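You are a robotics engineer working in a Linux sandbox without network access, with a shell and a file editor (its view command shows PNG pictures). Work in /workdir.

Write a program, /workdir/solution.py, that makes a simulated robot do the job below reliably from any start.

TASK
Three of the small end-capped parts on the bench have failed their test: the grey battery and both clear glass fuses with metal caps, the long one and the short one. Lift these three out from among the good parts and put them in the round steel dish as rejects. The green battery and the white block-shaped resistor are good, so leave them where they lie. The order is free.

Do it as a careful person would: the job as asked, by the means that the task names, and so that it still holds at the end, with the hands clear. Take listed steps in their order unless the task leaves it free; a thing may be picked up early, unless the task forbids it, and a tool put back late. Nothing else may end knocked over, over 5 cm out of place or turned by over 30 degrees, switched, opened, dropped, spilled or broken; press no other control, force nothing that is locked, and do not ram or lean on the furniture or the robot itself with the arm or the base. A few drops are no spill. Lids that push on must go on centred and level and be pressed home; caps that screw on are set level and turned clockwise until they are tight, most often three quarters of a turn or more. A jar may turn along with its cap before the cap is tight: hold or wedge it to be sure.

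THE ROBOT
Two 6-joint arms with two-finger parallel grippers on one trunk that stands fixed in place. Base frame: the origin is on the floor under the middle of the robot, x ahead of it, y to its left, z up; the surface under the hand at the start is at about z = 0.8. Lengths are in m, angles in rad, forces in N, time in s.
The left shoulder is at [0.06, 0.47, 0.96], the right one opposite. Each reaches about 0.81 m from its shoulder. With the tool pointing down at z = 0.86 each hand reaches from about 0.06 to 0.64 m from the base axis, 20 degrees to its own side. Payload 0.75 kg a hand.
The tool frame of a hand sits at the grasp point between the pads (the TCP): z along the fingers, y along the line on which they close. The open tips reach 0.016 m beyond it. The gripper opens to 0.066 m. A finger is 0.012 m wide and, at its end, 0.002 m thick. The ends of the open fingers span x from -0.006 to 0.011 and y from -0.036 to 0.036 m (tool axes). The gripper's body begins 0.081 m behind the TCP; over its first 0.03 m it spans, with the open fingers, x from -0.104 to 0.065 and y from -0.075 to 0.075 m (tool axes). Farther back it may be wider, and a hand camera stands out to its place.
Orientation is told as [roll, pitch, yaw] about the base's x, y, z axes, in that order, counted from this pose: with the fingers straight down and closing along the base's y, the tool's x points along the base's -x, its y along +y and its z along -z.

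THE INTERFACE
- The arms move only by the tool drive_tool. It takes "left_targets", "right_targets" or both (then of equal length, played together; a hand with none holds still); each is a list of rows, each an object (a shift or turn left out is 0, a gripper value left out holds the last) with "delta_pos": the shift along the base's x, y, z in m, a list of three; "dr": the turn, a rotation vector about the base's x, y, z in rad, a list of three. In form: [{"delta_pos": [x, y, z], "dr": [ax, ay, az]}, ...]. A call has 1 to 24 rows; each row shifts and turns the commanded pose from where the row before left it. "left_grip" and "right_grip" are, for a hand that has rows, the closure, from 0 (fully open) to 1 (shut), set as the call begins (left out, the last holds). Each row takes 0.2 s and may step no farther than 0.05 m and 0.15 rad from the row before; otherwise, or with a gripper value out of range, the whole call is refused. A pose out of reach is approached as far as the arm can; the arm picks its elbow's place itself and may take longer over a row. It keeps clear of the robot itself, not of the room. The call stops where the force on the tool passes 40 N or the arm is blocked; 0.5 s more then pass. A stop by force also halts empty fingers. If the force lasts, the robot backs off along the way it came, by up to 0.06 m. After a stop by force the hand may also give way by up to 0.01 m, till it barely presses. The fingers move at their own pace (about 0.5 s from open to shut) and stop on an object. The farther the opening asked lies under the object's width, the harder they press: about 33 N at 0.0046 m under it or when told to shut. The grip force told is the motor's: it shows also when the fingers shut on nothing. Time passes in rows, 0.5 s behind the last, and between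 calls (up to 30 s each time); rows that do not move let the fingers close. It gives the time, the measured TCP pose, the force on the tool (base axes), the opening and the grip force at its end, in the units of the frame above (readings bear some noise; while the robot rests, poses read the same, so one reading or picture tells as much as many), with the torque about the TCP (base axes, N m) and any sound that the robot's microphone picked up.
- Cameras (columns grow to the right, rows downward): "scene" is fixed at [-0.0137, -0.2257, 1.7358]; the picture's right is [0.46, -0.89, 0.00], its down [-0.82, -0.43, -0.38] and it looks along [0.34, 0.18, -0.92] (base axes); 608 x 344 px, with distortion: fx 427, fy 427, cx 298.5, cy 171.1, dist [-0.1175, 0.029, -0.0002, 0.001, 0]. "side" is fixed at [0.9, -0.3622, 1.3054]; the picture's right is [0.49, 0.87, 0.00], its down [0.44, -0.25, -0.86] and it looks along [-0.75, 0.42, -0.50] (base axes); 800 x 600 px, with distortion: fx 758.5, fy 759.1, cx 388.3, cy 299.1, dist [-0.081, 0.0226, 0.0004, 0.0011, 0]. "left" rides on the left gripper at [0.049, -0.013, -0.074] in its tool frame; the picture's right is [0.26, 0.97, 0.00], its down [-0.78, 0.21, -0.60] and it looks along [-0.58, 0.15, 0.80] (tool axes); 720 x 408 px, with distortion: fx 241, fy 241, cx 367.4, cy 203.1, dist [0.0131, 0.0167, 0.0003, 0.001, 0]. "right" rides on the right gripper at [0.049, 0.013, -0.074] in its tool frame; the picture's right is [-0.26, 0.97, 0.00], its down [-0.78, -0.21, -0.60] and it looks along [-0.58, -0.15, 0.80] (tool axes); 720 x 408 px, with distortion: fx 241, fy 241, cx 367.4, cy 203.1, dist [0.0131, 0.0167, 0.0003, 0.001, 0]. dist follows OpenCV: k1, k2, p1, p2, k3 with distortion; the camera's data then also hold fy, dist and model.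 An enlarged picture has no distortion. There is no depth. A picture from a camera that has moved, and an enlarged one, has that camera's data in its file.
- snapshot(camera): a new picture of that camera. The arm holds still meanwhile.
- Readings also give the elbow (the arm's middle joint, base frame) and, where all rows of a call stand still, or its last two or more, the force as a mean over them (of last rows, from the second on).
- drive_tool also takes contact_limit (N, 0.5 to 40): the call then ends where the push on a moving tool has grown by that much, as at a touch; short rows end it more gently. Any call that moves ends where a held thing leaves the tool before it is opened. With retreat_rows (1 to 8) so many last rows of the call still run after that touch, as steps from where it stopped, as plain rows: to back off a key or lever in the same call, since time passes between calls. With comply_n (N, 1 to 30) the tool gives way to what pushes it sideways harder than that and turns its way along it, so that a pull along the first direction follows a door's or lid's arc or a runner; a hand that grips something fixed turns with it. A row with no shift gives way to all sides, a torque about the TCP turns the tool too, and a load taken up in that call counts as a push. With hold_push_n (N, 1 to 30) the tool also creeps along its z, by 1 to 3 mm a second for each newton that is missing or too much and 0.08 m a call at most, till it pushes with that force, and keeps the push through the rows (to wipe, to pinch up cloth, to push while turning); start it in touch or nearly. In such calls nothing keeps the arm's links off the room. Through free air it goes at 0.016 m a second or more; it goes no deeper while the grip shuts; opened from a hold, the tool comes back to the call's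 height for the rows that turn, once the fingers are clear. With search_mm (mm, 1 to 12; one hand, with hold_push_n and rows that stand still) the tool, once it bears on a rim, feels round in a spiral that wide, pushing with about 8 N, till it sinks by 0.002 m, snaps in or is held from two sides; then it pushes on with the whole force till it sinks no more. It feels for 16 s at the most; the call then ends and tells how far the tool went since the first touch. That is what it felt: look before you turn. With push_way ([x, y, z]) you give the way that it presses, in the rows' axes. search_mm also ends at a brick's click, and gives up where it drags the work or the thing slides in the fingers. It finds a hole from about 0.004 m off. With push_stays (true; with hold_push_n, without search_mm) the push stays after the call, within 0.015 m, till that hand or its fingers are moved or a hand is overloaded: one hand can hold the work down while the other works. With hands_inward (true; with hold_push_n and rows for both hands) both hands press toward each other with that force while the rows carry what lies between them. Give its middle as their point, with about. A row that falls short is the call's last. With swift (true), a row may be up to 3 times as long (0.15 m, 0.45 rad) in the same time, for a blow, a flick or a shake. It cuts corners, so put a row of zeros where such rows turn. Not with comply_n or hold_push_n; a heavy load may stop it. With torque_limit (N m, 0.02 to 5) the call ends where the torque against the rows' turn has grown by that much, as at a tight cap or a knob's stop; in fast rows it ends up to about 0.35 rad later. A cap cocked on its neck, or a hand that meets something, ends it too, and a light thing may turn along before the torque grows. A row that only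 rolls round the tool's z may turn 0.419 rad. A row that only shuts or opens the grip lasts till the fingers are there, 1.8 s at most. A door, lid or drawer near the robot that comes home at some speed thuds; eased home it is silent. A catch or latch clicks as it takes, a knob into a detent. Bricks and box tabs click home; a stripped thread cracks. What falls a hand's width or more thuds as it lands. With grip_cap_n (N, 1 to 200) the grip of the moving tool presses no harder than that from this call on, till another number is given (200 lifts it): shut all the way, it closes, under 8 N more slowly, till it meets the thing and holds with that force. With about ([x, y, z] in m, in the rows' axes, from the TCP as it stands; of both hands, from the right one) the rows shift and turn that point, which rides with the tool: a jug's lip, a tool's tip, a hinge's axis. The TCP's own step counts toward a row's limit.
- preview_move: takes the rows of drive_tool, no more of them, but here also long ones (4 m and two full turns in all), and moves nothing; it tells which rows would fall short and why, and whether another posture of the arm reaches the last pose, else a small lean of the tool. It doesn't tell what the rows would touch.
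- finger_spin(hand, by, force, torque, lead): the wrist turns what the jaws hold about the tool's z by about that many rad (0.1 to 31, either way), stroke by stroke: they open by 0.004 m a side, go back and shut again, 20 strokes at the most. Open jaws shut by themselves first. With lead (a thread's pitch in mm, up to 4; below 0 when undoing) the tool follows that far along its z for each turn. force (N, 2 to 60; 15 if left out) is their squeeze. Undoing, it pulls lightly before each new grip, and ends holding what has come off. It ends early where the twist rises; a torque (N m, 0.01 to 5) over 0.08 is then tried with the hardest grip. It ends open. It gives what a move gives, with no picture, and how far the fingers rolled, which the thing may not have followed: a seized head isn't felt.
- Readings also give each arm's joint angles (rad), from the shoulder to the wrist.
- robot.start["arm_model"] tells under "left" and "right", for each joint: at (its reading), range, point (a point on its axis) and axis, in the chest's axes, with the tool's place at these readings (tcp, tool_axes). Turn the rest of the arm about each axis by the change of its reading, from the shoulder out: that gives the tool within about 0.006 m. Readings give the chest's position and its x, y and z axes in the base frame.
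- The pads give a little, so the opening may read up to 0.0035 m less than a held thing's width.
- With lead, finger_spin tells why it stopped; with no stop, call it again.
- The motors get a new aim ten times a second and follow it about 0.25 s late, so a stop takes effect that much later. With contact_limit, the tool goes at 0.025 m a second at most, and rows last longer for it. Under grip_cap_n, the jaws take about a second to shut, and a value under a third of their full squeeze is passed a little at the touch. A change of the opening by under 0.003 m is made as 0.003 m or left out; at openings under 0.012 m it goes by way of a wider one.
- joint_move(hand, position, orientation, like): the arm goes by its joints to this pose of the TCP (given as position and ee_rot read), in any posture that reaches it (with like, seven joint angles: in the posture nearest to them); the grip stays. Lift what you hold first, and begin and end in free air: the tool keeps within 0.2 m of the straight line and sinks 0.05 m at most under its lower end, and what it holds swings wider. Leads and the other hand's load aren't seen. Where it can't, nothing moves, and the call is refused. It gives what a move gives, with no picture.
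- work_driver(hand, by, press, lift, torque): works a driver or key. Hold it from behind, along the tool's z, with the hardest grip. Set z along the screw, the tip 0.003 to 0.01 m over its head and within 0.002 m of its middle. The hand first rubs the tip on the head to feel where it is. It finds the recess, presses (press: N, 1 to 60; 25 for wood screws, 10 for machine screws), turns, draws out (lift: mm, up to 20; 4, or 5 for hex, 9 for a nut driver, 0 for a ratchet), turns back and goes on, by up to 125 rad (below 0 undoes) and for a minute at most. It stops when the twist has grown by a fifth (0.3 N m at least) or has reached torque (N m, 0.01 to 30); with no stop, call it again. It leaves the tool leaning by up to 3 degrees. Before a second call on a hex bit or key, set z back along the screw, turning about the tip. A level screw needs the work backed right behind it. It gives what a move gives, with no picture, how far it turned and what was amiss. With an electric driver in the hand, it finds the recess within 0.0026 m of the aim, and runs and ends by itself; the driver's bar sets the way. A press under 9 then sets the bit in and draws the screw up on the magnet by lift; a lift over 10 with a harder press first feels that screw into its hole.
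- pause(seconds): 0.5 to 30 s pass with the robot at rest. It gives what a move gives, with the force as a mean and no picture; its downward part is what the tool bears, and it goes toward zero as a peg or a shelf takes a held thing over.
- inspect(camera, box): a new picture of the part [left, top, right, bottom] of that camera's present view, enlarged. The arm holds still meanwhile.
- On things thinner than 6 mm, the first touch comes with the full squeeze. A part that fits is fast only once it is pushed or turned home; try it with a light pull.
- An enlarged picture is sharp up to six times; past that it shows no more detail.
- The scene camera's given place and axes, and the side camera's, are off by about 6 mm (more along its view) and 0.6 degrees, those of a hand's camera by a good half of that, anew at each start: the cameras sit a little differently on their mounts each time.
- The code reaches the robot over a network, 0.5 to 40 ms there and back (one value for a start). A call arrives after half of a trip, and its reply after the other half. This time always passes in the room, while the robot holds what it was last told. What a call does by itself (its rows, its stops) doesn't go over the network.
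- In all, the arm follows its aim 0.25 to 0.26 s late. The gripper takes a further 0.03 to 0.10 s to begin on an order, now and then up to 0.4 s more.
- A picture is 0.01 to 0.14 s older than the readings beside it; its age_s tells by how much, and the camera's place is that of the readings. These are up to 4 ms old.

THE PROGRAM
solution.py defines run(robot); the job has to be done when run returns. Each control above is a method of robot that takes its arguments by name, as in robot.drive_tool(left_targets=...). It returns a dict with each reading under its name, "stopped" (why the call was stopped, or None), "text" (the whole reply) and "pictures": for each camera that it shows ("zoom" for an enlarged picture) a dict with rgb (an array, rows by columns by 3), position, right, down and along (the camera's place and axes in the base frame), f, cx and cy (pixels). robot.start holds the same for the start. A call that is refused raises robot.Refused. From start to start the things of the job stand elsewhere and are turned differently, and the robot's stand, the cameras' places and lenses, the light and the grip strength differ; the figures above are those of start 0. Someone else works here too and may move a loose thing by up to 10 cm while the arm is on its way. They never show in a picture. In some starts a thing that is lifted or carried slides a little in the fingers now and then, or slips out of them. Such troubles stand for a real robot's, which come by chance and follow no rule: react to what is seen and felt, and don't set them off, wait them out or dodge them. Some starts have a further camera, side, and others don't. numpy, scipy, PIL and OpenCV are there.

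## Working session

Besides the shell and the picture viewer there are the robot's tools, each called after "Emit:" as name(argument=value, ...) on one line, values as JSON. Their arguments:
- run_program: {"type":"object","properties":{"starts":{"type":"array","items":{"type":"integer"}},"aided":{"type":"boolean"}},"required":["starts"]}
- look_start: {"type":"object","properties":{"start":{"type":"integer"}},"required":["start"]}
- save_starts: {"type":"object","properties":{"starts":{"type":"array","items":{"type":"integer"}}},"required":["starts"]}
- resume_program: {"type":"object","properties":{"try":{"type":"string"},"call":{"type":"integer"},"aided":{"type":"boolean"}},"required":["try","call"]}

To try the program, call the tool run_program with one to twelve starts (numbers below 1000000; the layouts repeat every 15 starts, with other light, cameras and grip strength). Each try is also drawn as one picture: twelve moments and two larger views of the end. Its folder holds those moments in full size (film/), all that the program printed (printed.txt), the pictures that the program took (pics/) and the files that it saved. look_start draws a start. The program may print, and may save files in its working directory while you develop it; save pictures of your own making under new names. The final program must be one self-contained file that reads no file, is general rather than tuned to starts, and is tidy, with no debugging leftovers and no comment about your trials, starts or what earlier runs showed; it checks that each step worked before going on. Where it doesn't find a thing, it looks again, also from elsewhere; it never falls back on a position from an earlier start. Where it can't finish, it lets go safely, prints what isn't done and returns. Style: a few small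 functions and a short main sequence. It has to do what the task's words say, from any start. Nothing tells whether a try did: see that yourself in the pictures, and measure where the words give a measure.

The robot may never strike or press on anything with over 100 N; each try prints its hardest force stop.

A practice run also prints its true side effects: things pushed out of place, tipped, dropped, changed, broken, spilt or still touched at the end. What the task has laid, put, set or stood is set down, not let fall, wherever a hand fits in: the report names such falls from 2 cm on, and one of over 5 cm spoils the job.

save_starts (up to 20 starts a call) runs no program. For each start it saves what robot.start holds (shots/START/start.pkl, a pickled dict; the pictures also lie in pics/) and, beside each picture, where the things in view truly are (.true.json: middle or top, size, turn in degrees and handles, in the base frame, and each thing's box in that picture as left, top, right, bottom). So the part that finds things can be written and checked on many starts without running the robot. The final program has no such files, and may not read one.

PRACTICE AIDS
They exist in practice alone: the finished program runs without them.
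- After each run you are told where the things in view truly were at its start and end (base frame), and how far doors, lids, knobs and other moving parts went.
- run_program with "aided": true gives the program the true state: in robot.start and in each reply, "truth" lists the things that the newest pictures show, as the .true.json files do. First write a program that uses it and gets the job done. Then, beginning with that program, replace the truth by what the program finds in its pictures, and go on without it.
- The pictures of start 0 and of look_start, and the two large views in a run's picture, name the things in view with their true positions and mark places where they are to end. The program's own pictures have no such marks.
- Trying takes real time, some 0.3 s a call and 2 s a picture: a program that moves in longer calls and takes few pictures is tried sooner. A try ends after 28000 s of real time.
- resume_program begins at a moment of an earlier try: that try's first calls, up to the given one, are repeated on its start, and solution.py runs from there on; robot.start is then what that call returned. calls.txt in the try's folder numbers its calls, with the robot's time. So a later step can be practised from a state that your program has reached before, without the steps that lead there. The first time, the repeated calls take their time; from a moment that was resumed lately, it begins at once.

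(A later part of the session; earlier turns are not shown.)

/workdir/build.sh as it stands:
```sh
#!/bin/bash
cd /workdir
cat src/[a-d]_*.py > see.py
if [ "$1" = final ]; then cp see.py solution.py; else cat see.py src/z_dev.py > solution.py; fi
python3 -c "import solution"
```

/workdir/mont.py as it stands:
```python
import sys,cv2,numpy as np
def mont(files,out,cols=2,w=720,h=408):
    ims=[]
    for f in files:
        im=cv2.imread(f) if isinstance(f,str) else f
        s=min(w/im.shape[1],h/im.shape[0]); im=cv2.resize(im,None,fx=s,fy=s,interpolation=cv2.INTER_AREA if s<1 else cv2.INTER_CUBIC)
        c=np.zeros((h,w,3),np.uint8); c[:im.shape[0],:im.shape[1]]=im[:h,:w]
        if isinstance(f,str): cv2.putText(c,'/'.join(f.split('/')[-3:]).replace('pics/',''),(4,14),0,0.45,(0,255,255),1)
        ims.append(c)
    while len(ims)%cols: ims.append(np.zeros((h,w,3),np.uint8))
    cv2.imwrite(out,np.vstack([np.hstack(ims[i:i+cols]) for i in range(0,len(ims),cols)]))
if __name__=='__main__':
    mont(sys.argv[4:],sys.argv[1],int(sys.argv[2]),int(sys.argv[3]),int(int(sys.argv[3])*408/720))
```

Emit:
run_program(starts=[132,133,134,135,136,137,138,139,140,141,142,143], aided=false)

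```text
start 132: the program ran to its end; ended at 181 s after 212 calls; force stops 0; side effects: none; picture: runs/018_start132/film.png
truly, at the start (base frame, m): grey penlight cell middle [0.329, 0.196, 0.807], turned -151.0 degrees; steel parts dish middle [0.333, -0.088, 0.821], turned -62.0 degrees; long glass fuse middle [0.421, 0.115, 0.803], turned -168.0 degrees; short glass fuse middle [0.344, 0.079, 0.803], turned -143.0 degrees; green penlight cell middle [0.361, 0.138, 0.807], turned -152.0 degrees; cement power resistor middle [0.413, 0.458, 0.804], turned -165.0 degrees; pen click button middle [0.541, 0.101, 0.804], slid to -0.0 (shut 0.0, open 0.006); calculator clear key middle [0.541, -0.091, 0.816], slid to -0.0 (shut 0.0, open 0.002); calculator zero key middle [0.541, -0.114, 0.816], slid to -0.0 (shut 0.0, open 0.002); calculator equals key middle [0.541, -0.137, 0.816], slid to -0.0 (shut 0.0, open 0.002); calculator plus key middle [0.541, -0.16, 0.816], slid to -0.0 (shut 0.0, open 0.002); calculator one key middle [0.564, -0.091, 0.816], slid to -0.0 (shut 0.0, open 0.002); calculator two key middle [0.564, -0.114, 0.816], slid to -0.0 (shut 0.0, open 0.002); red lead alligator clip middle [0.588, 0.173, 0.803], turned -104.0 degrees; calculator three key middle [0.564, -0.137, 0.816], slid to -0.0 (shut 0.0, open 0.002); calculator minus key middle [0.564, -0.16, 0.816], slid to -0.0 (shut 0.0, open 0.002)
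truly, at the end (base frame, m): grey penlight cell middle [0.334, -0.074, 0.821], turned 118.0 degrees; steel parts dish middle [0.333, -0.088, 0.821], turned -62.0 degrees; long glass fuse middle [0.311, -0.098, 0.817], turned 115.0 degrees; short glass fuse middle [0.364, -0.071, 0.817], turned 121.0 degrees; green penlight cell middle [0.361, 0.138, 0.807], turned -152.0 degrees; cement power resistor middle [0.413, 0.458, 0.804], turned -165.0 degrees; red meter lead middle [0.619, -0.542, 0.806]; black meter lead middle [0.626, -0.544, 0.806]; red meter probe middle [0.646, -0.54, 0.806], turned -90.0 degrees
truly, parts that move: pen click button slides from 0 (shut) to 6 (open) mm: -0 at the start, -0 to -0 on the way, -0 at the end; calculator clear key slides from 0 (shut) to 2 (open) mm: -0 at the start, -0 to -0 on the way, -0 at the end; calculator zero key slides from 0 (shut) to 2 (open) mm: -0 at the start, -0 to -0 on the way, -0 at the end; calculator equals key slides from 0 (shut) to 2 (open) mm: -0 at the start, -0 to -0 on the way, -0 at the end; calculator plus key slides from 0 (shut) to 2 (open) mm: -0 at the start, -0 to -0 on the way, -0 at the end; calculator one key slides from 0 (shut) to 2 (open) mm: -0 at the start, -0 to -0 on the way, -0 at the end; calculator two key slides from 0 (shut) to 2 (open) mm: -0 at the start, -0 to -0 on the way, -0 at the end; calculator three key slides from 0 (shut) to 2 (open) mm: -0 at the start, -0 to -0 on the way, -0 at the end
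The grey battery and both fuses lie in the dish.

start 133: the program ran to its end; ended at 407 s after 465 calls; force stops 1, the hardest at 40 N; side effects: none; picture: runs/018_start133/film.png
truly, at the start (base frame, m): grey penlight cell middle [0.368, 0.224, 0.807], turned 179.0 degrees; steel parts dish middle [0.399, -0.086, 0.821], turned 179.0 degrees; long glass fuse middle [0.386, 0.161, 0.803], turned 16.0 degrees; short glass fuse middle [0.491, 0.12, 0.803], turned 121.0 degrees; green penlight cell middle [0.474, 0.378, 0.807], turned 123.0 degrees; cement power resistor middle [0.294, 0.337, 0.804], turned -35.0 degrees; calculator clear key middle [0.541, -0.141, 0.816], slid to -0.0 (shut 0.0, open 0.002); pen click button middle [0.541, 0.051, 0.804], slid to -0.0 (shut 0.0, open 0.006); calculator zero key middle [0.541, -0.164, 0.816], slid to -0.0 (shut 0.0, open 0.002); calculator one key middle [0.564, -0.141, 0.816], slid to -0.0 (shut 0.0, open 0.002); calculator equals key middle [0.541, -0.187, 0.816], slid to -0.0 (shut 0.0, open 0.002); calculator two key middle [0.564, -0.164, 0.816], slid to -0.0 (shut 0.0, open 0.002); calculator plus key middle [0.541, -0.21, 0.816], slid to -0.0 (shut 0.0, open 0.002); calculator four key middle [0.586, -0.141, 0.816], slid to -0.0 (shut 0.0, open 0.002); calculator three key middle [0.564, -0.187, 0.816], slid to -0.0 (shut 0.0, open 0.002); calculator five key middle [0.586, -0.164, 0.816], slid to -0.0 (shut 0.0, open 0.002)
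truly, at the end (base frame, m): grey penlight cell middle [0.423, -0.114, 0.821], turned -132.0 degrees; steel parts dish middle [0.399, -0.086, 0.821], turned 179.0 degrees; long glass fuse middle [0.409, -0.103, 0.817], turned 46.0 degrees; short glass fuse middle [0.396, -0.055, 0.817], turned -129.0 degrees; green penlight cell middle [0.474, 0.378, 0.807], turned 123.0 degrees; cement power resistor middle [0.294, 0.337, 0.804], turned -35.0 degrees; red meter lead middle [0.619, -0.592, 0.806]; black meter lead middle [0.626, -0.594, 0.806]; pliers middle [0.63, 0.712, 0.808], turned -10.0 degrees; red meter lead plug middle [0.606, -0.413, 0.84], turned -90.0 degrees; black meter lead plug middle [0.606, -0.387, 0.84], turned -90.0 degrees; red meter probe middle [0.646, -0.59, 0.806], turned -90.0 degrees
truly, parts that move: calculator clear key slides from 0 (shut) to 2 (open) mm: -0 at the start, -0 to -0 on the way, -0 at the end; pen click button slides from 0 (shut) to 6 (open) mm: -0 at the start, -0 to -0 on the way, -0 at the end; calculator zero key slides from 0 (shut) to 2 (open) mm: -0 at the start, -0 to -0 on the way, -0 at the end; calculator one key slides from 0 (shut) to 2 (open) mm: -0 at the start, -0 to -0 on the way, -0 at the end; calculator equals key slides from 0 (shut) to 2 (open) mm: -0 at the start, -0 to -0 on the way, -0 at the end; calculator two key slides from 0 (shut) to 2 (open) mm: -0 at the start, -0 to -0 on the way, -0 at the end; calculator plus key slides from 0 (shut) to 2 (open) mm: -0 at the start, -0 to -0 on the way, -0 at the end; calculator four key slides from 0 (shut) to 2 (open) mm: -0 at the start, -0 to -0 on the way, -0 at the end
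Looking again: right arm: stopped in row 1 (right hand): the force on the tool passed its limit at 40 N (the readings are from after the stop); the commanded pose is now the measured one.
The grey battery and both fuses lie in the dish.

start 134: the program ran to its end; ended at 187 s after 251 calls; force stops 0; side effects: none; picture: runs/018_start134/film.png
truly, at the start (base frame, m): grey penlight cell middle [0.3, 0.398, 0.807], turned 27.0 degrees; steel parts dish middle [0.337, -0.053, 0.821], turned -170.0 degrees; long glass fuse middle [0.36, 0.168, 0.803], turned -16.0 degrees; short glass fuse middle [0.436, 0.18, 0.803], turned -86.0 degrees; green penlight cell middle [0.354, 0.25, 0.807], turned 167.0 degrees; cement power resistor middle [0.237, 0.311, 0.804], turned -78.0 degrees; calculator clear key middle [0.491, -0.09, 0.816], slid to -0.0 (shut 0.0, open 0.002); calculator zero key middle [0.491, -0.113, 0.816], slid to -0.0 (shut 0.0, open 0.002); calculator one key middle [0.514, -0.09, 0.816], slid to -0.0 (shut 0.0, open 0.002); calculator equals key middle [0.491, -0.136, 0.816], slid to -0.0 (shut 0.0, open 0.002); pen click button middle [0.491, 0.101, 0.804], slid to -0.0 (shut 0.0, open 0.006); calculator two key middle [0.514, -0.113, 0.816], slid to -0.0 (shut 0.0, open 0.002); calculator plus key middle [0.491, -0.159, 0.816], slid to -0.0 (shut 0.0, open 0.002); calculator three key middle [0.514, -0.136, 0.816], slid to -0.0 (shut 0.0, open 0.002); calculator four key middle [0.536, -0.09, 0.816], slid to -0.0 (shut 0.0, open 0.002); calculator five key middle [0.536, -0.113, 0.816], slid to -0.0 (shut 0.0, open 0.002)
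truly, at the end (base frame, m): grey penlight cell middle [0.336, -0.04, 0.821], turned -59.0 degrees; steel parts dish middle [0.339, -0.052, 0.821], turned -170.0 degrees; long glass fuse middle [0.317, -0.065, 0.817], turned -61.0 degrees; short glass fuse middle [0.372, -0.038, 0.817], turned -55.0 degrees; green penlight cell middle [0.354, 0.25, 0.807], turned 167.0 degrees; cement power resistor middle [0.237, 0.311, 0.804], turned -78.0 degrees; red meter lead middle [0.57, -0.542, 0.806]; black meter lead middle [0.576, -0.544, 0.806]; pliers middle [0.58, 0.762, 0.808], turned -10.0 degrees; red meter probe middle [0.596, -0.54, 0.806], turned -90.0 degrees; red meter lead plug middle [0.556, -0.363, 0.84], turned -90.0 degrees; black meter probe middle [0.596, -0.485, 0.806], turned -90.0 degrees; red supply lead middle [0.561, 0.388, 0.814]; black meter lead plug middle [0.556, -0.337, 0.84], turned -90.0 degrees
truly, parts that move: calculator clear key slides from 0 (shut) to 2 (open) mm: -0 at the start, -0 to -0 on the way, -0 at the end; calculator zero key slides from 0 (shut) to 2 (open) mm: -0 at the start, -0 to -0 on the way, -0 at the end; calculator one key slides from 0 (shut) to 2 (open) mm: -0 at the start, -0 to -0 on the way, -0 at the end; calculator equals key slides from 0 (shut) to 2 (open) mm: -0 at the start, -0 to -0 on the way, -0 at the end; pen click button slides from 0 (shut) to 6 (open) mm: -0 at the start, -0 to -0 on the way, -0 at the end; calculator two key slides from 0 (shut) to 2 (open) mm: -0 at the start, -0 to -0 on the way, -0 at the end; calculator plus key slides from 0 (shut) to 2 (open) mm: -0 at the start, -0 to -0 on the way, -0 at the end; calculator three key slides from 0 (shut) to 2 (open) mm: -0 at the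 start, -0 to -0 on the way, -0 at the end
Looking again: the grey battery is not where it was seen.
The grey battery and both fuses lie in the dish.

start 135: the program ran to its end; ended at 365 s after 489 calls; force stops 0; side effects: none; picture: runs/018_start135/film.png
truly, at the start (base frame, m): grey penlight cell middle [0.312, 0.005, 0.807], turned 51.0 degrees; steel parts dish middle [0.317, -0.208, 0.821], turned 155.0 degrees; long glass fuse middle [0.238, -0.039, 0.803], turned -84.0 degrees; short glass fuse middle [0.415, -0.034, 0.803], turned 109.0 degrees; green penlight cell middle [0.367, -0.011, 0.807], turned -110.0 degrees; cement power resistor middle [0.425, 0.178, 0.804], turned 152.0 degrees; pen click button middle [0.491, 0.101, 0.804], slid to -0.0 (shut 0.0, open 0.006); calculator plus key middle [0.491, -0.16, 0.816], slid to -0.0 (shut 0.0, open 0.002); calculator equals key middle [0.491, -0.137, 0.816], slid to -0.0 (shut 0.0, open 0.002); calculator minus key middle [0.514, -0.16, 0.816], slid to -0.0 (shut 0.0, open 0.002); calculator zero key middle [0.491, -0.114, 0.816], slid to -0.0 (shut 0.0, open 0.002); calculator three key middle [0.514, -0.137, 0.816], slid to -0.0 (shut 0.0, open 0.002); ballpoint pen middle [0.558, 0.116, 0.811], turned -167.0 degrees; red lead alligator clip middle [0.538, 0.173, 0.803], turned -104.0 degrees; calculator clear key middle [0.491, -0.091, 0.816], slid to -0.0 (shut 0.0, open 0.002); calculator two key middle [0.514, -0.114, 0.816], slid to -0.0 (shut 0.0, open 0.002)
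truly, at the end (base frame, m): grey penlight cell middle [0.339, -0.228, 0.821], turned 41.0 degrees; steel parts dish middle [0.317, -0.208, 0.821], turned 155.0 degrees; long glass fuse middle [0.267, -0.127, 0.803], turned -81.0 degrees; short glass fuse middle [0.301, -0.19, 0.817], turned 50.0 degrees; green penlight cell middle [0.367, -0.011, 0.807], turned -110.0 degrees; cement power resistor middle [0.425, 0.178, 0.804], turned 152.0 degrees; red meter lead middle [0.569, -0.542, 0.806]; black meter lead middle [0.576, -0.544, 0.806]; pliers middle [0.58, 0.762, 0.808], turned -10.0 degrees; red meter probe middle [0.596, -0.54, 0.806], turned -90.0 degrees; red meter lead plug middle [0.556, -0.363, 0.84], turned -90.0 degrees; black meter probe middle [0.596, -0.485, 0.806], turned -90.0 degrees; red supply lead middle [0.561, 0.388, 0.814]; black meter lead plug middle [0.556, -0.337, 0.84], turned -90.0 degrees
truly, parts that move: pen click button slides from 0 (shut) to 6 (open) mm: -0 at the start, -0 to -0 on the way, -0 at the end; calculator plus key slides from 0 (shut) to 2 (open) mm: -0 at the start, -0 to -0 on the way, -0 at the end; calculator equals key slides from 0 (shut) to 2 (open) mm: -0 at the start, -0 to -0 on the way, -0 at the end; calculator minus key slides from 0 (shut) to 2 (open) mm: -0 at the start, -0 to -0 on the way, -0 at the end; calculator zero key slides from 0 (shut) to 2 (open) mm: -0 at the start, -0 to -0 on the way, -0 at the end; calculator three key slides from 0 (shut) to 2 (open) mm: -0 at the start, -0 to -0 on the way, -0 at the end; calculator clear key slides from 0 (shut) to 2 (open) mm: -0 at the start, -0 to -0 on the way, -0 at the end; calculator two key slides from 0 (shut) to 2 (open) mm: -0 at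 the start, -0 to -0 on the way, -0 at the end
Looking again: the long fuse is not where it was seen.
Looking again: the long fuse is not where it was seen.
Looking again: the long fuse is not where it was seen.
Looking again: the long fuse is not where it was seen.
Looking again: the long fuse is not where it was seen.
Looking again: the long fuse is not where it was seen.
Looking again: the long fuse is not where it was seen.
Looking again: the long fuse is not where it was seen.
Looking again: the long fuse is not where it was seen.
Looking again: the long fuse is not where it was seen.
Looking again: the long fuse is not where it was seen.
Looking again: the long fuse is not where it was seen.
Looking again: the long fuse is not where it was seen.
Looking again: the long fuse is not where it was seen.
Looking again: the long fuse is not where it was seen.
Looking again: the long fuse is not where it was seen.
Not done: not seen to arrive in the dish: long fuse.

start 136: the program ran to its end; ended at 162 s after 210 calls; force stops 0; side effects: none; picture: runs/018_start136/film.png
truly, at the start (base frame, m): grey penlight cell middle [0.4, 0.386, 0.807], turned -177.0 degrees; steel parts dish middle [0.431, 0.056, 0.821], turned -47.0 degrees; long glass fuse middle [0.355, 0.283, 0.803], turned -118.0 degrees; short glass fuse middle [0.419, 0.274, 0.803], turned 83.0 degrees; green penlight cell middle [0.452, 0.236, 0.807], turned 87.0 degrees; cement power resistor middle [0.504, 0.416, 0.804], turned 40.0 degrees; red meter lead plug middle [0.656, -0.363, 0.84], turned -90.0 degrees; black meter lead plug middle [0.656, -0.337, 0.84], turned -90.0 degrees; red meter lead middle [0.67, -0.542, 0.806]; black meter lead middle [0.676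, -0.544, 0.806]; black meter probe middle [0.696, -0.485, 0.806], turned -90.0 degrees; multimeter selector middle [0.71, -0.35, 0.838], turned to 0.0 degrees (shut 0.0, open 120.0); red meter probe middle [0.696, -0.54, 0.806], turned -90.0 degrees; multimeter middle [0.72, -0.35, 0.817], turned -90.0 degrees; calculator plus key middle [0.591, -0.16, 0.816], slid to -0.0 (shut 0.0, open 0.002); calculator minus key middle [0.614, -0.16, 0.816], slid to -0.0 (shut 0.0, open 0.002)
truly, at the end (base frame, m): grey penlight cell middle [0.415, 0.045, 0.821], turned 129.0 degrees; steel parts dish middle [0.431, 0.056, 0.821], turned -47.0 degrees; long glass fuse middle [0.454, 0.076, 0.817], turned 133.0 degrees; short glass fuse middle [0.426, 0.086, 0.817], turned 132.0 degrees; green penlight cell middle [0.452, 0.236, 0.807], turned 87.0 degrees; cement power resistor middle [0.504, 0.416, 0.804], turned 40.0 degrees; red meter lead middle [0.67, -0.542, 0.806]
truly, parts that move: multimeter selector turns from 0 (shut) to 120 (open) degrees: 0 at the start, 0 to 0 on the way, 0 at the end; calculator plus key slides from 0 (shut) to 2 (open) mm: -0 at the start, -0 to -0 on the way, -0 at the end; calculator minus key slides from 0 (shut) to 2 (open) mm: -0 at the start, -0 to -0 on the way, -0 at the end; red lead clip jaw turns from 0 (shut) to 21 (open) degrees: 0 at the start, 0 to 0 on the way, 0 at the end; black lead clip jaw turns from 0 (shut) to 21 (open) degrees: -0 at the start, -0 to -0 on the way, -0 at the end; calculator clear key slides from 0 (shut) to 2 (open) mm: -0 at the start, -0 to -0 on the way, -0 at the end; calculator zero key slides from 0 (shut) to 2 (open) mm: -0 at the start, -0 to -0 on the way, -0 at the end; calculator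 one key slides from 0 (shut) to 2 (open) mm: -0 at the start, -0 to -0 on the way, -0 at the end
The grey battery and both fuses lie in the dish.

start 137: the program ran to its end; ended at 197 s after 250 calls; force stops 0; side effects: none; picture: runs/018_start137/film.png
truly, at the start (base frame, m): grey penlight cell middle [0.262, 0.284, 0.807], turned 78.0 degrees; steel parts dish middle [0.353, -0.029, 0.821], turned -75.0 degrees; long glass fuse middle [0.252, 0.381, 0.803], turned 78.0 degrees; short glass fuse middle [0.364, 0.128, 0.803], turned -148.0 degrees; green penlight cell middle [0.334, 0.258, 0.807], turned 83.0 degrees; cement power resistor middle [0.377, 0.423, 0.804], turned -93.0 degrees; red meter lead plug middle [0.556, -0.363, 0.84], turned -90.0 degrees; black meter lead plug middle [0.556, -0.337, 0.84], turned -90.0 degrees; red meter lead middle [0.57, -0.542, 0.806]; black meter lead middle [0.576, -0.544, 0.806]; black meter probe middle [0.596, -0.485, 0.806], turned -90.0 degrees; multimeter selector middle [0.61, -0.35, 0.838], turned to 0.0 degrees (shut 0.0, open 120.0); red meter probe middle [0.596, -0.54, 0.806], turned -90.0 degrees; multimeter middle [0.62, -0.35, 0.817], turned -90.0 degrees; calculator plus key middle [0.491, -0.16, 0.816], slid to -0.0 (shut 0.0, open 0.002); calculator minus key middle [0.514, -0.16, 0.816], slid to -0.0 (shut 0.0, open 0.002)
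truly, at the end (base frame, m): grey penlight cell middle [0.379, -0.011, 0.821], turned 127.0 degrees; steel parts dish middle [0.355, -0.028, 0.821], turned -75.0 degrees; long glass fuse middle [0.332, -0.037, 0.817], turned 122.0 degrees; short glass fuse middle [0.342, -0.006, 0.817], turned 125.0 degrees; green penlight cell middle [0.334, 0.258, 0.807], turned 83.0 degrees; cement power resistor middle [0.377, 0.423, 0.804], turned -93.0 degrees; red meter lead middle [0.57, -0.542, 0.806]; black meter lead middle [0.576, -0.544, 0.806]; red meter probe middle [0.596, -0.54, 0.806], turned -90.0 degrees; pliers middle [0.58, 0.762, 0.808], turned -10.0 degrees; black meter probe middle [0.596, -0.485, 0.806], turned -90.0 degrees; red meter lead plug middle [0.556, -0.363, 0.84], turned -90.0 degrees; red supply lead middle [0.561, 0.388, 0.814]; black meter lead plug middle [0.556, -0.337, 0.84], turned -90.0 degrees
truly, parts that move: multimeter selector turns from 0 (shut) to 120 (open) degrees: 0 at the start, 0 to 0 on the way, 0 at the end; calculator plus key slides from 0 (shut) to 2 (open) mm: -0 at the start, -0 to -0 on the way, -0 at the end; calculator minus key slides from 0 (shut) to 2 (open) mm: -0 at the start, -0 to -0 on the way, -0 at the end; red lead clip jaw turns from 0 (shut) to 21 (open) degrees: 0.1 at the start, 0.1 to 0.1 on the way, 0.1 at the end; black lead clip jaw turns from 0 (shut) to 21 (open) degrees: 0.1 at the start, 0.1 to 0.1 on the way, 0.1 at the end; pen click button slides from 0 (shut) to 6 (open) mm: -0 at the start, -0 to -0 on the way, -0 at the end; calculator clear key slides from 0 (shut) to 2 (open) mm: -0 at the start, -0 to -0 on the way, -0 at the end; calculator one key slides from 0 (shut) to 2 (open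) mm: -0 at the start, -0 to -0 on the way, -0 at the end
Looking again: the grey battery is not where it was seen.
The grey battery and both fuses lie in the dish.

start 138: the program ran to its end; ended at 153 s after 195 calls; force stops 0; side effects: none; picture: runs/018_start138/film.png
truly, at the start (base frame, m): grey penlight cell middle [0.262, -0.041, 0.807], turned 72.0 degrees; steel parts dish middle [0.35, -0.339, 0.821], turned -102.0 degrees; long glass fuse middle [0.387, -0.233, 0.803], turned -3.0 degrees; short glass fuse middle [0.372, -0.185, 0.803], turned 137.0 degrees; green penlight cell middle [0.494, -0.18, 0.807], turned 73.0 degrees; cement power resistor middle [0.37, 0.029, 0.804], turned -131.0 degrees; calculator clear key middle [0.541, -0.09, 0.816], slid to -0.0 (shut 0.0, open 0.002); calculator zero key middle [0.541, -0.113, 0.816], slid to -0.0 (shut 0.0, open 0.002); calculator equals key middle [0.541, -0.136, 0.816], slid to -0.0 (shut 0.0, open 0.002); calculator one key middle [0.564, -0.09, 0.816], slid to -0.0 (shut 0.0, open 0.002); calculator two key middle [0.564, -0.113, 0.816], slid to -0.0 (shut 0.0, open 0.002); calculator plus key middle [0.541, -0.159, 0.816], slid to -0.0 (shut 0.0, open 0.002); calculator three key middle [0.564, -0.136, 0.816], slid to -0.0 (shut 0.0, open 0.002); calculator four key middle [0.586, -0.09, 0.816], slid to -0.0 (shut 0.0, open 0.002); calculator minus key middle [0.564, -0.159, 0.816], slid to -0.0 (shut 0.0, open 0.002); calculator five key middle [0.586, -0.113, 0.816], slid to -0.0 (shut 0.0, open 0.002)
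truly, at the end (base frame, m): grey penlight cell middle [0.34, -0.315, 0.821], turned 32.0 degrees; steel parts dish middle [0.35, -0.339, 0.821], turned -101.0 degrees; long glass fuse middle [0.362, -0.363, 0.817], turned 22.0 degrees; short glass fuse middle [0.382, -0.333, 0.817], turned -155.0 degrees; green penlight cell middle [0.494, -0.18, 0.807], turned 73.0 degrees; cement power resistor middle [0.37, 0.029, 0.804], turned -131.0 degrees; red meter lead middle [0.62, -0.542, 0.806]; black meter lead middle [0.626, -0.544, 0.806]; pliers middle [0.63, 0.762, 0.808], turned -10.0 degrees; red meter probe middle [0.646, -0.54, 0.806], turned -90.0 degrees; red meter lead plug middle [0.606, -0.363, 0.84], turned -90.0 degrees; red supply lead middle [0.611, 0.388, 0.814]
truly, parts that move: calculator clear key slides from 0 (shut) to 2 (open) mm: -0 at the start, -0 to -0 on the way, -0 at the end; calculator zero key slides from 0 (shut) to 2 (open) mm: -0 at the start, -0 to -0 on the way, -0 at the end; calculator equals key slides from 0 (shut) to 2 (open) mm: -0 at the start, -0 to -0 on the way, -0 at the end; calculator one key slides from 0 (shut) to 2 (open) mm: -0 at the start, -0 to -0 on the way, -0 at the end; calculator two key slides from 0 (shut) to 2 (open) mm: -0 at the start, -0 to -0 on the way, -0 at the end; calculator plus key slides from 0 (shut) to 2 (open) mm: -0 at the start, -0 to -0 on the way, -0 at the end; calculator three key slides from 0 (shut) to 2 (open) mm: -0 at the start, -0 to -0 on the way, -0 at the end; calculator four key slides from 0 (shut) to 2 (open) mm: -0 at the start, -0 to -0 on the way, -0 at the end
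The grey battery and both fuses lie in the dish.

start 139: the program ran to its end; ended at 174 s after 221 calls; force stops 0; side effects: none; picture: runs/018_start139/film.png
truly, at the start (base frame, m): grey penlight cell middle [0.447, 0.267, 0.807], turned 168.0 degrees; steel parts dish middle [0.342, -0.093, 0.821], turned -66.0 degrees; long glass fuse middle [0.37, 0.216, 0.803], turned -84.0 degrees; short glass fuse middle [0.379, 0.128, 0.803], turned -101.0 degrees; green penlight cell middle [0.29, 0.13, 0.807], turned 78.0 degrees; cement power resistor middle [0.393, 0.323, 0.804], turned -160.0 degrees; red supply lead middle [0.611, 0.388, 0.814]; calculator clear key middle [0.541, -0.09, 0.816], slid to -0.0 (shut 0.0, open 0.002); calculator zero key middle [0.541, -0.113, 0.816], slid to -0.0 (shut 0.0, open 0.002); red lead alligator clip middle [0.588, 0.173, 0.803], turned -104.0 degrees; calculator equals key middle [0.541, -0.136, 0.816], slid to -0.0 (shut 0.0, open 0.002); black supply lead middle [0.645, 0.354, 0.815]; calculator one key middle [0.564, -0.09, 0.816], slid to -0.0 (shut 0.0, open 0.002); pen click button middle [0.541, 0.101, 0.804], slid to -0.0 (shut 0.0, open 0.006); calculator plus key middle [0.541, -0.159, 0.816], slid to -0.0 (shut 0.0, open 0.002); calculator two key middle [0.564, -0.113, 0.816], slid to -0.0 (shut 0.0, open 0.002)
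truly, at the end (base frame, m): grey penlight cell middle [0.356, -0.088, 0.821], turned 112.0 degrees; steel parts dish middle [0.341, -0.093, 0.821], turned -66.0 degrees; long glass fuse middle [0.313, -0.111, 0.817], turned -74.0 degrees; short glass fuse middle [0.317, -0.083, 0.817], turned -73.0 degrees; green penlight cell middle [0.29, 0.13, 0.807], turned 78.0 degrees; cement power resistor middle [0.393, 0.323, 0.804], turned -160.0 degrees; red meter lead middle [0.62, -0.542, 0.806]; black meter lead middle [0.626, -0.544, 0.806]; red meter probe middle [0.646, -0.54, 0.806], turned -90.0 degrees; red meter lead plug middle [0.606, -0.363, 0.84], turned -90.0 degrees; black meter probe middle [0.646, -0.485, 0.806], turned -90.0 degrees
truly, parts that move: calculator clear key slides from 0 (shut) to 2 (open) mm: -0 at the start, -0 to -0 on the way, -0 at the end; calculator zero key slides from 0 (shut) to 2 (open) mm: -0 at the start, -0 to -0 on the way, -0 at the end; calculator equals key slides from 0 (shut) to 2 (open) mm: -0 at the start, -0 to -0 on the way, -0 at the end; calculator one key slides from 0 (shut) to 2 (open) mm: -0 at the start, -0 to -0 on the way, -0 at the end; pen click button slides from 0 (shut) to 6 (open) mm: -0 at the start, -0 to -0 on the way, -0 at the end; calculator plus key slides from 0 (shut) to 2 (open) mm: -0 at the start, -0 to -0 on the way, -0 at the end; calculator two key slides from 0 (shut) to 2 (open) mm: -0 at the start, -0 to -0 on the way, -0 at the end; calculator three key slides from 0 (shut) to 2 (open) mm: -0 at the start, -0 to -0 on the way, -0 at the end
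The grey battery and both fuses lie in the dish.

start 140: the program ran to its end; ended at 224 s after 281 calls; force stops 0; side effects: none; picture: runs/018_start140/film.png
truly, at the start (base frame, m): grey penlight cell middle [0.366, 0.125, 0.807], turned 28.0 degrees; steel parts dish middle [0.407, -0.217, 0.821], turned -179.0 degrees; long glass fuse middle [0.368, -0.035, 0.803], turned 93.0 degrees; short glass fuse middle [0.424, -0.087, 0.803], turned 2.0 degrees; green penlight cell middle [0.458, -0.045, 0.807], turned -179.0 degrees; cement power resistor middle [0.464, 0.057, 0.804], turned 4.0 degrees; calculator plus key middle [0.591, -0.21, 0.816], slid to -0.0 (shut 0.0, open 0.002); calculator equals key middle [0.591, -0.187, 0.816], slid to -0.0 (shut 0.0, open 0.002); calculator zero key middle [0.591, -0.164, 0.816], slid to -0.0 (shut 0.0, open 0.002); calculator clear key middle [0.591, -0.141, 0.816], slid to -0.0 (shut 0.0, open 0.002); calculator minus key middle [0.614, -0.21, 0.816], slid to -0.0 (shut 0.0, open 0.002); calculator three key middle [0.614, -0.187, 0.816], slid to -0.0 (shut 0.0, open 0.002); calculator two key middle [0.614, -0.164, 0.816], slid to -0.0 (shut 0.0, open 0.002); calculator one key middle [0.614, -0.141, 0.816], slid to -0.0 (shut 0.0, open 0.002); calculator times key middle [0.636, -0.21, 0.816], slid to -0.0 (shut 0.0, open 0.002); calculator six key middle [0.636, -0.187, 0.816], slid to -0.0 (shut 0.0, open 0.002)
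truly, at the end (base frame, m): grey penlight cell middle [0.396, -0.201, 0.821], turned 36.0 degrees; steel parts dish middle [0.408, -0.218, 0.821], turned -179.0 degrees; long glass fuse middle [0.427, -0.238, 0.817], turned 29.0 degrees; short glass fuse middle [0.441, -0.211, 0.817], turned 31.0 degrees; green penlight cell middle [0.458, -0.045, 0.807], turned -179.0 degrees; cement power resistor middle [0.464, 0.057, 0.804], turned 4.0 degrees; red meter lead middle [0.669, -0.592, 0.806]; black meter lead middle [0.676, -0.594, 0.806]
truly, parts that move: calculator plus key slides from 0 (shut) to 2 (open) mm: -0 at the start, -0 to -0 on the way, -0 at the end; calculator equals key slides from 0 (shut) to 2 (open) mm: -0 at the start, -0 to -0 on the way, -0 at the end; calculator zero key slides from 0 (shut) to 2 (open) mm: -0 at the start, -0 to -0 on the way, -0 at the end; calculator clear key slides from 0 (shut) to 2 (open) mm: -0 at the start, -0 to -0 on the way, -0 at the end; calculator minus key slides from 0 (shut) to 2 (open) mm: -0 at the start, -0 to -0 on the way, -0 at the end; calculator three key slides from 0 (shut) to 2 (open) mm: -0 at the start, -0 to -0 on the way, -0 at the end; calculator two key slides from 0 (shut) to 2 (open) mm: -0 at the start, -0 to -0 on the way, -0 at the end; calculator one key slides from 0 (shut) to 2 (open) mm: -0 at the start, -0 to -0 on the way, -0 at the end
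The grey battery and both fuses lie in the dish.

start 141: the program ran to its end; ended at 326 s after 385 calls; force stops 1, the hardest at 40 N; side effects: none; picture: runs/018_start141/film.png
truly, at the start (base frame, m): grey penlight cell middle [0.357, 0.322, 0.807], turned 147.0 degrees; steel parts dish middle [0.394, -0.11, 0.821], turned -175.0 degrees; long glass fuse middle [0.39, 0.129, 0.803], turned 161.0 degrees; short glass fuse middle [0.41, 0.012, 0.803], turned -6.0 degrees; green penlight cell middle [0.289, 0.27, 0.807], turned 45.0 degrees; cement power resistor middle [0.369, 0.438, 0.804], turned 64.0 degrees; calculator clear key middle [0.541, -0.091, 0.816], slid to -0.0 (shut 0.0, open 0.002); calculator zero key middle [0.541, -0.114, 0.816], slid to -0.0 (shut 0.0, open 0.002); calculator equals key middle [0.541, -0.137, 0.816], slid to -0.0 (shut 0.0, open 0.002); red lead alligator clip middle [0.588, 0.173, 0.803], turned -104.0 degrees; calculator one key middle [0.564, -0.091, 0.816], slid to -0.0 (shut 0.0, open 0.002); calculator plus key middle [0.541, -0.16, 0.816], slid to -0.0 (shut 0.0, open 0.002); calculator two key middle [0.564, -0.114, 0.816], slid to -0.0 (shut 0.0, open 0.002); calculator three key middle [0.564, -0.137, 0.816], slid to -0.0 (shut 0.0, open 0.002); red supply lead middle [0.611, 0.388, 0.814]; pen click button middle [0.541, 0.101, 0.804], slid to -0.0 (shut 0.0, open 0.006)
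truly, at the end (base frame, m): grey penlight cell middle [0.413, -0.126, 0.821], turned -132.0 degrees; steel parts dish middle [0.394, -0.11, 0.821], turned -175.0 degrees; long glass fuse middle [0.375, -0.089, 0.817], turned -126.0 degrees; short glass fuse middle [0.409, -0.083, 0.817], turned 51.0 degrees; green penlight cell middle [0.289, 0.27, 0.807], turned 45.0 degrees; cement power resistor middle [0.369, 0.438, 0.804], turned 64.0 degrees; red meter lead middle [0.619, -0.542, 0.806]; black meter lead middle [0.626, -0.544, 0.806]; pliers middle [0.63, 0.762, 0.808], turned -10.0 degrees; red meter probe middle [0.646, -0.54, 0.806], turned -90.0 degrees; red meter lead plug middle [0.606, -0.363, 0.84], turned -90.0 degrees
truly, parts that move: calculator clear key slides from 0 (shut) to 2 (open) mm: -0 at the start, -0 to -0 on the way, -0 at the end; calculator zero key slides from 0 (shut) to 2 (open) mm: -0 at the start, -0 to -0 on the way, -0 at the end; calculator equals key slides from 0 (shut) to 2 (open) mm: -0 at the start, -0 to -0 on the way, -0 at the end; calculator one key slides from 0 (shut) to 2 (open) mm: -0 at the start, -0 to -0 on the way, -0 at the end; calculator plus key slides from 0 (shut) to 2 (open) mm: -0 at the start, -0 to -0 on the way, -0 at the end; calculator two key slides from 0 (shut) to 2 (open) mm: -0 at the start, -0 to -0 on the way, -0 at the end; calculator three key slides from 0 (shut) to 2 (open) mm: -0 at the start, -0 to -0 on the way, -0 at the end; pen click button slides from 0 (shut) to 6 (open) mm: -0 at the start, -0 to -0 on the way, -0 at the end
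Looking again: the grey battery is not where it was seen.
Looking again: right arm: stopped in row 1 (right hand): the force on the tool passed its limit at 40 N (the readings are from after the stop); the commanded pose is now the measured one.
The grey battery and both fuses lie in the dish.

start 142: the program ran to its end; ended at 164 s after 206 calls; force stops 0; side effects: none; picture: runs/018_start142/film.png
truly, at the start (base frame, m): grey penlight cell middle [0.337, -0.02, 0.807], turned -1.0 degrees; steel parts dish middle [0.323, -0.299, 0.821], turned 149.0 degrees; long glass fuse middle [0.269, -0.066, 0.803], turned 17.0 degrees; short glass fuse middle [0.436, -0.131, 0.803], turned -141.0 degrees; green penlight cell middle [0.478, 0.046, 0.807], turned -154.0 degrees; cement power resistor middle [0.414, 0.138, 0.804], turned 138.0 degrees; calculator clear key middle [0.541, -0.091, 0.816], slid to -0.0 (shut 0.0, open 0.002); pen click button middle [0.541, 0.101, 0.804], slid to -0.0 (shut 0.0, open 0.006); calculator zero key middle [0.541, -0.114, 0.816], slid to -0.0 (shut 0.0, open 0.002); calculator one key middle [0.564, -0.091, 0.816], slid to -0.0 (shut 0.0, open 0.002); calculator equals key middle [0.541, -0.137, 0.816], slid to -0.0 (shut 0.0, open 0.002); calculator two key middle [0.564, -0.114, 0.816], slid to -0.0 (shut 0.0, open 0.002); calculator plus key middle [0.541, -0.16, 0.816], slid to -0.0 (shut 0.0, open 0.002); calculator three key middle [0.564, -0.137, 0.816], slid to -0.0 (shut 0.0, open 0.002); calculator four key middle [0.586, -0.091, 0.816], slid to -0.0 (shut 0.0, open 0.002); calculator five key middle [0.586, -0.114, 0.816], slid to -0.0 (shut 0.0, open 0.002)
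truly, at the end (base frame, m): grey penlight cell middle [0.329, -0.302, 0.821], turned 27.0 degrees; steel parts dish middle [0.323, -0.299, 0.821], turned 149.0 degrees; long glass fuse middle [0.346, -0.329, 0.817], turned 21.0 degrees; short glass fuse middle [0.313, -0.279, 0.817], turned -148.0 degrees; green penlight cell middle [0.478, 0.046, 0.807], turned -154.0 degrees; cement power resistor middle [0.414, 0.138, 0.804], turned 138.0 degrees; red meter lead middle [0.619, -0.542, 0.806]; black meter lead middle [0.626, -0.544, 0.806]; pliers middle [0.63, 0.762, 0.808], turned -10.0 degrees; red meter probe middle [0.646, -0.54, 0.806], turned -90.0 degrees; red meter lead plug middle [0.606, -0.363, 0.84], turned -90.0 degrees; black meter probe middle [0.646, -0.485, 0.806], turned -90.0 degrees
truly, parts that move: calculator clear key slides from 0 (shut) to 2 (open) mm: -0 at the start, -0 to -0 on the way, -0 at the end; pen click button slides from 0 (shut) to 6 (open) mm: -0 at the start, -0 to -0 on the way, -0 at the end; calculator zero key slides from 0 (shut) to 2 (open) mm: -0 at the start, -0 to -0 on the way, -0 at the end; calculator one key slides from 0 (shut) to 2 (open) mm: -0 at the start, -0 to -0 on the way, -0 at the end; calculator equals key slides from 0 (shut) to 2 (open) mm: -0 at the start, -0 to -0 on the way, -0 at the end; calculator two key slides from 0 (shut) to 2 (open) mm: -0 at the start, -0 to -0 on the way, -0 at the end; calculator plus key slides from 0 (shut) to 2 (open) mm: -0 at the start, -0 to -0 on the way, -0 at the end; calculator three key slides from 0 (shut) to 2 (open) mm: -0 at the start, -0 to -0 on the way, -0 at the end
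The grey battery and both fuses lie in the dish.

start 143: the program ran to its end; ended at 161 s after 214 calls; force stops 0; side effects: none; picture: runs/018_start143/film.png
truly, at the start (base frame, m): grey penlight cell middle [0.343, -0.03, 0.807], turned -96.0 degrees; steel parts dish middle [0.328, -0.35, 0.821], turned -19.0 degrees; long glass fuse middle [0.329, -0.231, 0.803], turned 2.0 degrees; short glass fuse middle [0.382, -0.205, 0.803], turned 115.0 degrees; green penlight cell middle [0.491, -0.041, 0.807], turned 59.0 degrees; cement power resistor middle [0.267, -0.046, 0.804], turned -113.0 degrees; red supply lead middle [0.611, 0.338, 0.814]; black supply lead middle [0.645, 0.304, 0.815]; pliers middle [0.63, 0.712, 0.808], turned -10.0 degrees; black meter lead plug middle [0.606, -0.387, 0.84], turned -90.0 degrees; red meter lead plug middle [0.606, -0.413, 0.84], turned -90.0 degrees; red supply lead plug middle [0.784, 0.447, 0.874], turned -90.0 degrees; black supply lead plug middle [0.784, 0.413, 0.874], turned -90.0 degrees; calculator plus key middle [0.541, -0.21, 0.816], slid to -0.0 (shut 0.0, open 0.002); supply mains switch middle [0.794, 0.498, 0.87], turned to 10.0 degrees (shut -10.0, open 10.0); calculator equals key middle [0.541, -0.187, 0.816], slid to -0.0 (shut 0.0, open 0.002)
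truly, at the end (base frame, m): grey penlight cell middle [0.335, -0.37, 0.821], turned -161.0 degrees; steel parts dish middle [0.328, -0.35, 0.821], turned -19.0 degrees; long glass fuse middle [0.32, -0.322, 0.817], turned 28.0 degrees; short glass fuse middle [0.297, -0.355, 0.817], turned 25.0 degrees; green penlight cell middle [0.491, -0.041, 0.807], turned 59.0 degrees; cement power resistor middle [0.267, -0.046, 0.804], turned -113.0 degrees; red meter lead middle [0.619, -0.592, 0.806]; black meter lead middle [0.626, -0.594, 0.806]; pliers middle [0.63, 0.712, 0.808], turned -10.0 degrees; red meter lead plug middle [0.606, -0.413, 0.84], turned -90.0 degrees; black meter lead plug middle [0.606, -0.387, 0.84], turned -90.0 degrees; red meter probe middle [0.646, -0.59, 0.806], turned -90.0 degrees; black meter probe middle [0.646, -0.535, 0.806], turned -90.0 degrees
truly, parts that move: calculator plus key slides from 0 (shut) to 2 (open) mm: -0 at the start, -0 to -0 on the way, -0 at the end; supply mains switch turns from -10 (shut) to 10 (open) degrees: 10 at the start, 10 to 10 on the way, 10 at the end; calculator equals key slides from 0 (shut) to 2 (open) mm: -0 at the start, -0 to -0 on the way, -0 at the end; calculator minus key slides from 0 (shut) to 2 (open) mm: -0 at the start, -0 to -0 on the way, -0 at the end; calculator clear key slides from 0 (shut) to 2 (open) mm: -0 at the start, -0 to -0 on the way, -0 at the end; calculator zero key slides from 0 (shut) to 2 (open) mm: -0 at the start, -0 to -0 on the way, -0 at the end; calculator one key slides from 0 (shut) to 2 (open) mm: -0 at the start, -0 to -0 on the way, -0 at the end; calculator two key slides from 0 (shut) to 2 (open) mm: -0 at the start, -0 to -0 on the way, -0 at the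 end
The grey battery and both fuses lie in the dish.
```

```bash
cd /workdir; ls runs/018_start135/pics | grep png | grep -v zoom | tr '\n' ' ' | cut -c1-1500; echo; ls runs/018_start135/pics | wc -l; for s in 133 141; do echo == $s; awk '{print $1,$2,$4}' runs/018_start$s/calls.txt | awk '{ if ($3!=p) printf "%s:%s@%s ", $1,substr($3,1,4),$2; p=$3 }' | cut -c1-2600; echo; done
```

```text
000_left.png 000_right.png 000_scene.png 000_side.png 006_left.png 010_right.png 011_scene.png 030_right.png 035_right.png 038_right.png 040_right.png 052_right.png 060_right.png 079_scene.png 097_right.png 102_right.png 105_right.png 110_scene.png 129_right.png 134_scene.png 153_right.png 158_scene.png 175_right.png 178_right.png 183_right.png 186_right.png 197_right.png 206_right.png 224_scene.png 242_right.png 246_scene.png 264_right.png 268_scene.png 285_right.png 290_scene.png 307_right.png 312_scene.png 329_right.png 334_scene.png 351_right.png 356_scene.png 373_right.png 378_scene.png 395_right.png 400_scene.png 418_right.png 423_scene.png 441_right.png 446_scene.png 463_right.png 467_scene.png 484_right.png 488_scene.png 506_right.png 510_scene.png 

566
== 133
1:driv@2.4 5:snap@8.7 6:driv@10.9 8:snap@11.6 10:insp@11.7 20:driv@16.8 24:snap@22.0 25:driv@24.0 28:snap@25.6 29:driv@27.0 31:snap@27.8 32:driv@28.9 33:snap@28.9 34:driv@29.9 43:snap@36.1 44:driv@37.6 66:snap@61.7 67:insp@61.7 77:driv@65.9 80:snap@71.7 81:driv@73.7 85:snap@76.1 86:driv@80.2 89:snap@82.1 90:driv@82.9 93:snap@84.3 94:driv@85.3 110:snap@102.2 111:insp@102.3 121:driv@107.0 125:snap@113.1 126:driv@115.3 129:snap@116.9 130:driv@118.4 132:snap@119.1 133:driv@120.4 134:snap@120.4 135:driv@121.4 145:snap@128.3 146:driv@130.1 167:snap@152.6 168:insp@152.6 178:driv@157.8 182:snap@163.2 183:driv@166.1 186:snap@167.8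 187:driv@169.1 190:snap@170.6 191:driv@171.5 193:snap@172.2 194:driv@173.2 203:snap@179.0 204:driv@180.7 225:snap@204.4 226:insp@204.4 236:driv@208.7 241:snap@216.0 242:driv@218.2 245:snap@220.0 246:driv@221.4 249:snap@223.3 250:driv@224.4 252:snap@225.2 253:driv@226.2 258:snap@229.1 259:driv@231.2 264:snap@236.2 265:driv@237.2 280:snap@252.2 281:insp@252.3 291:driv@257.7 294:snap@262.7 295:driv@265.1 297:snap@265.8 298:driv@267.2 301:snap@268.6 302:driv@269.6 304:snap@270.3 305:driv@271.3 314:snap@277.3 315:driv@279.3 338:snap@305.6 339:insp@305.6 349:driv@310.5 354:snap@317.8 355:driv@320.1 358:snap@321.8 359:driv@323.2 361:snap@324.3 362:driv@325.5 364:snap@326.3 365:driv@327.2 371:snap@331.0 372:driv@333.1 378:snap@338.9 379:driv@340.1 393:snap@354.4 394:insp@354.4 404:driv@359.4 407:snap@365.3 408:driv@367.3 411:snap@368.9 412:driv@370.3 414:snap@371.1 415:driv@372.0 416:snap@372.1 417:driv@372.8 419:snap@373.6 420:driv@374.3 428:snap@379.8 429:driv@381.3 435:snap@387.4 436:driv@388.4 455:snap@406.6 456:insp@406.6 

== 141
1:driv@2.4 5:snap@8.8 6:driv@10.9 8:snap@11.7 10:insp@11.8 21:driv@17.1 26:snap@22.7 27:driv@24.7 31:snap@27.1 32:driv@28.5 34:snap@29.5 35:driv@31.1 38:snap@34.5 39:insp@34.6 50:driv@39.9 54:snap@44.9 55:driv@46.9 59:snap@49.3 60:driv@50.7 62:snap@51.8 63:driv@52.7 64:snap@52.8 65:driv@53.7 74:snap@60.0 75:driv@61.6 96:snap@85.7 97:insp@85.7 108:driv@90.1 111:snap@95.8 112:driv@97.8 116:snap@100.2 117:driv@101.4 120:snap@103.1 121:driv@104.1 122:snap@104.1 123:driv@105.1 133:snap@112.3 134:driv@113.8 140:snap@120.1 141:driv@120.9 157:snap@136.7 158:insp@136.7 169:driv@142.2 174:snap@148.6 175:driv@150.9 179:snap@153.5 180:driv@154.9 183:snap@156.6 184:driv@157.5 186:snap@158.3 187:driv@159.2 195:snap@164.3 196:driv@166.5 215:snap@187.7 216:insp@187.8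 227:driv@192.8 230:snap@198.5 231:driv@200.7 235:snap@203.5 236:driv@204.8 239:snap@206.8 240:driv@207.8 241:snap@207.8 242:driv@208.8 251:snap@214.8 252:driv@216.8 258:snap@223.2 259:driv@224.4 276:snap@241.1 277:insp@241.1 288:driv@245.9 291:snap@251.6 292:driv@253.8 296:snap@256.2 297:driv@257.6 300:snap@259.5 301:driv@260.4 303:snap@261.2 304:driv@262.1 312:snap@267.6 313:driv@269.0 317:snap@276.1 318:insp@276.1 329:driv@281.3 332:snap@287.1 333:driv@289.5 337:snap@291.9 338:driv@293.3 341:snap@295.2 342:driv@296.3 343:snap@296.3 344:driv@297.1 350:snap@300.8 351:driv@302.9 357:snap@309.0 358:driv@310.2 374:snap@325.9 375:insp@326.0 
```

```bash
cd /workdir; P=runs/018_start135/pics; python3 mont.py v/m.png 2 720 $P/102_right.png $P/105_right.png $P/129_right.png $P/242_right.png; cat $P/242_right.json
```

```text
{"position": [0.2635, -0.1836, 0.9636], "right": [-0.988, 0.1544, 0.0033], "down": [0.1258, 0.7915, 0.5981], "along": [0.0898, 0.5913, -0.8014], "f": 241.0, "cx": 367.4, "cy": 203.1, "fy": 241.0, "dist": [0.0131, 0.0167, 0.0003, 0.001, 0], "model": "radial", "age_s": 0.032}
```

View /workdir/v/m.png

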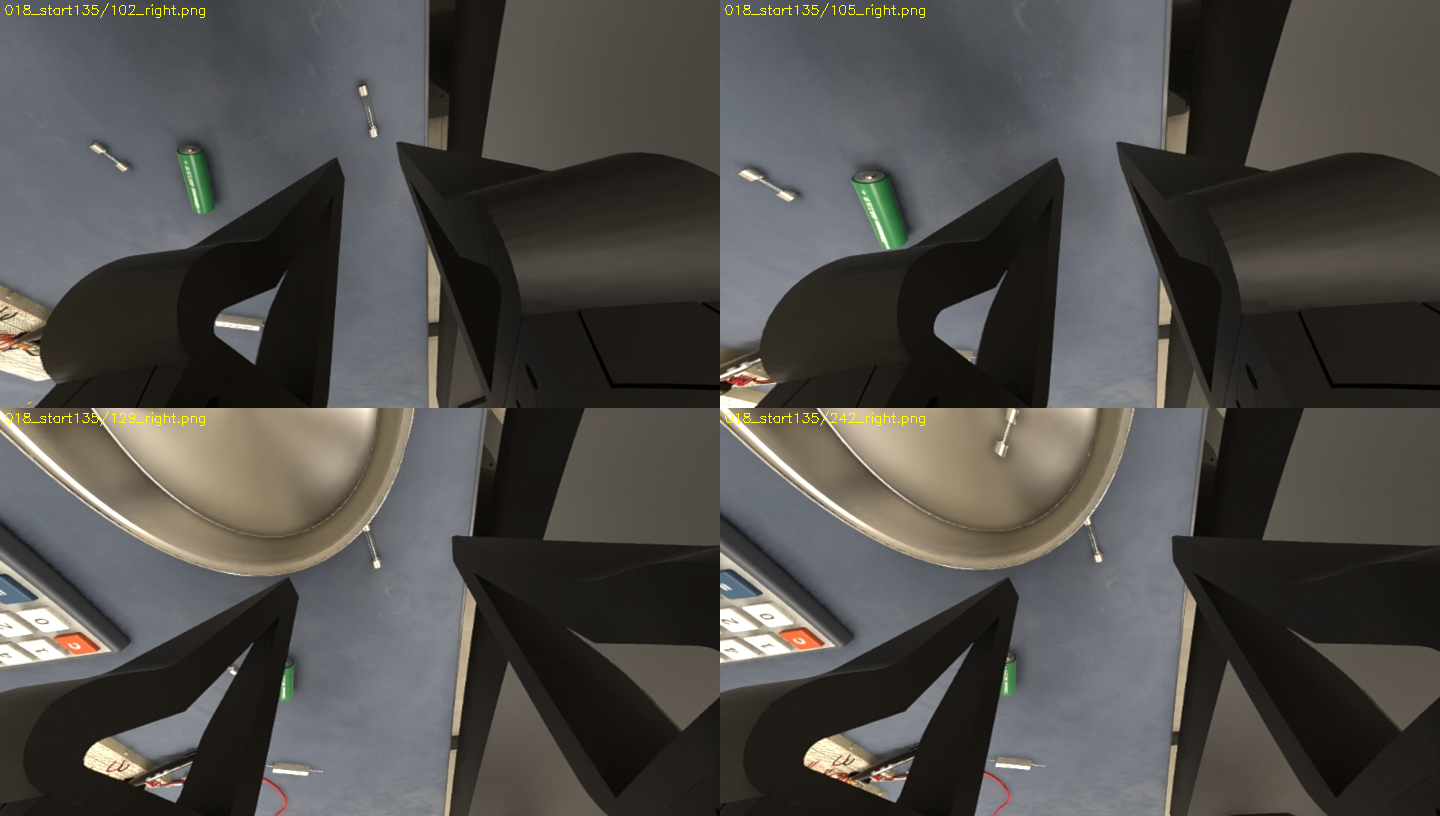

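```bash
cd /workdir; ./build.sh; sed -n '84,110p' runs/018_start133/calls.txt | awk '{printf "%s@%s%s ", $1,$2,($4=="drive_tool"?"":"("$4")")}'; echo; sed -n '303,318p' runs/018_start141/calls.txt | awk '{printf "%s@%s%s ", $1,$2,($4=="drive_tool"?"":"("$4")")}'
```

```text
84@76.0 85@76.1(snapshot) 86@80.2 87@81.2 88@82.1 89@82.1(snapshot) 90@82.9 91@83.6 92@84.3 93@84.3(snapshot) 94@85.3 95@86.2 96@87.1 97@88.2 98@89.2 99@89.9 100@90.6 101@91.3 102@92.0 103@92.8 104@93.5 105@94.2 106@95.3 107@97.2 108@98.1 109@102.2 110@102.2(snapshot) 
303@261.2(snapshot) 304@262.1 305@263.1 306@263.8 307@264.5 308@265.2 309@266.1 310@266.8 311@267.5 312@267.6(snapshot) 313@269.0 314@271.1 315@272.2 316@276.1 317@276.1(snapshot) 318@276.1(inspect) 
```

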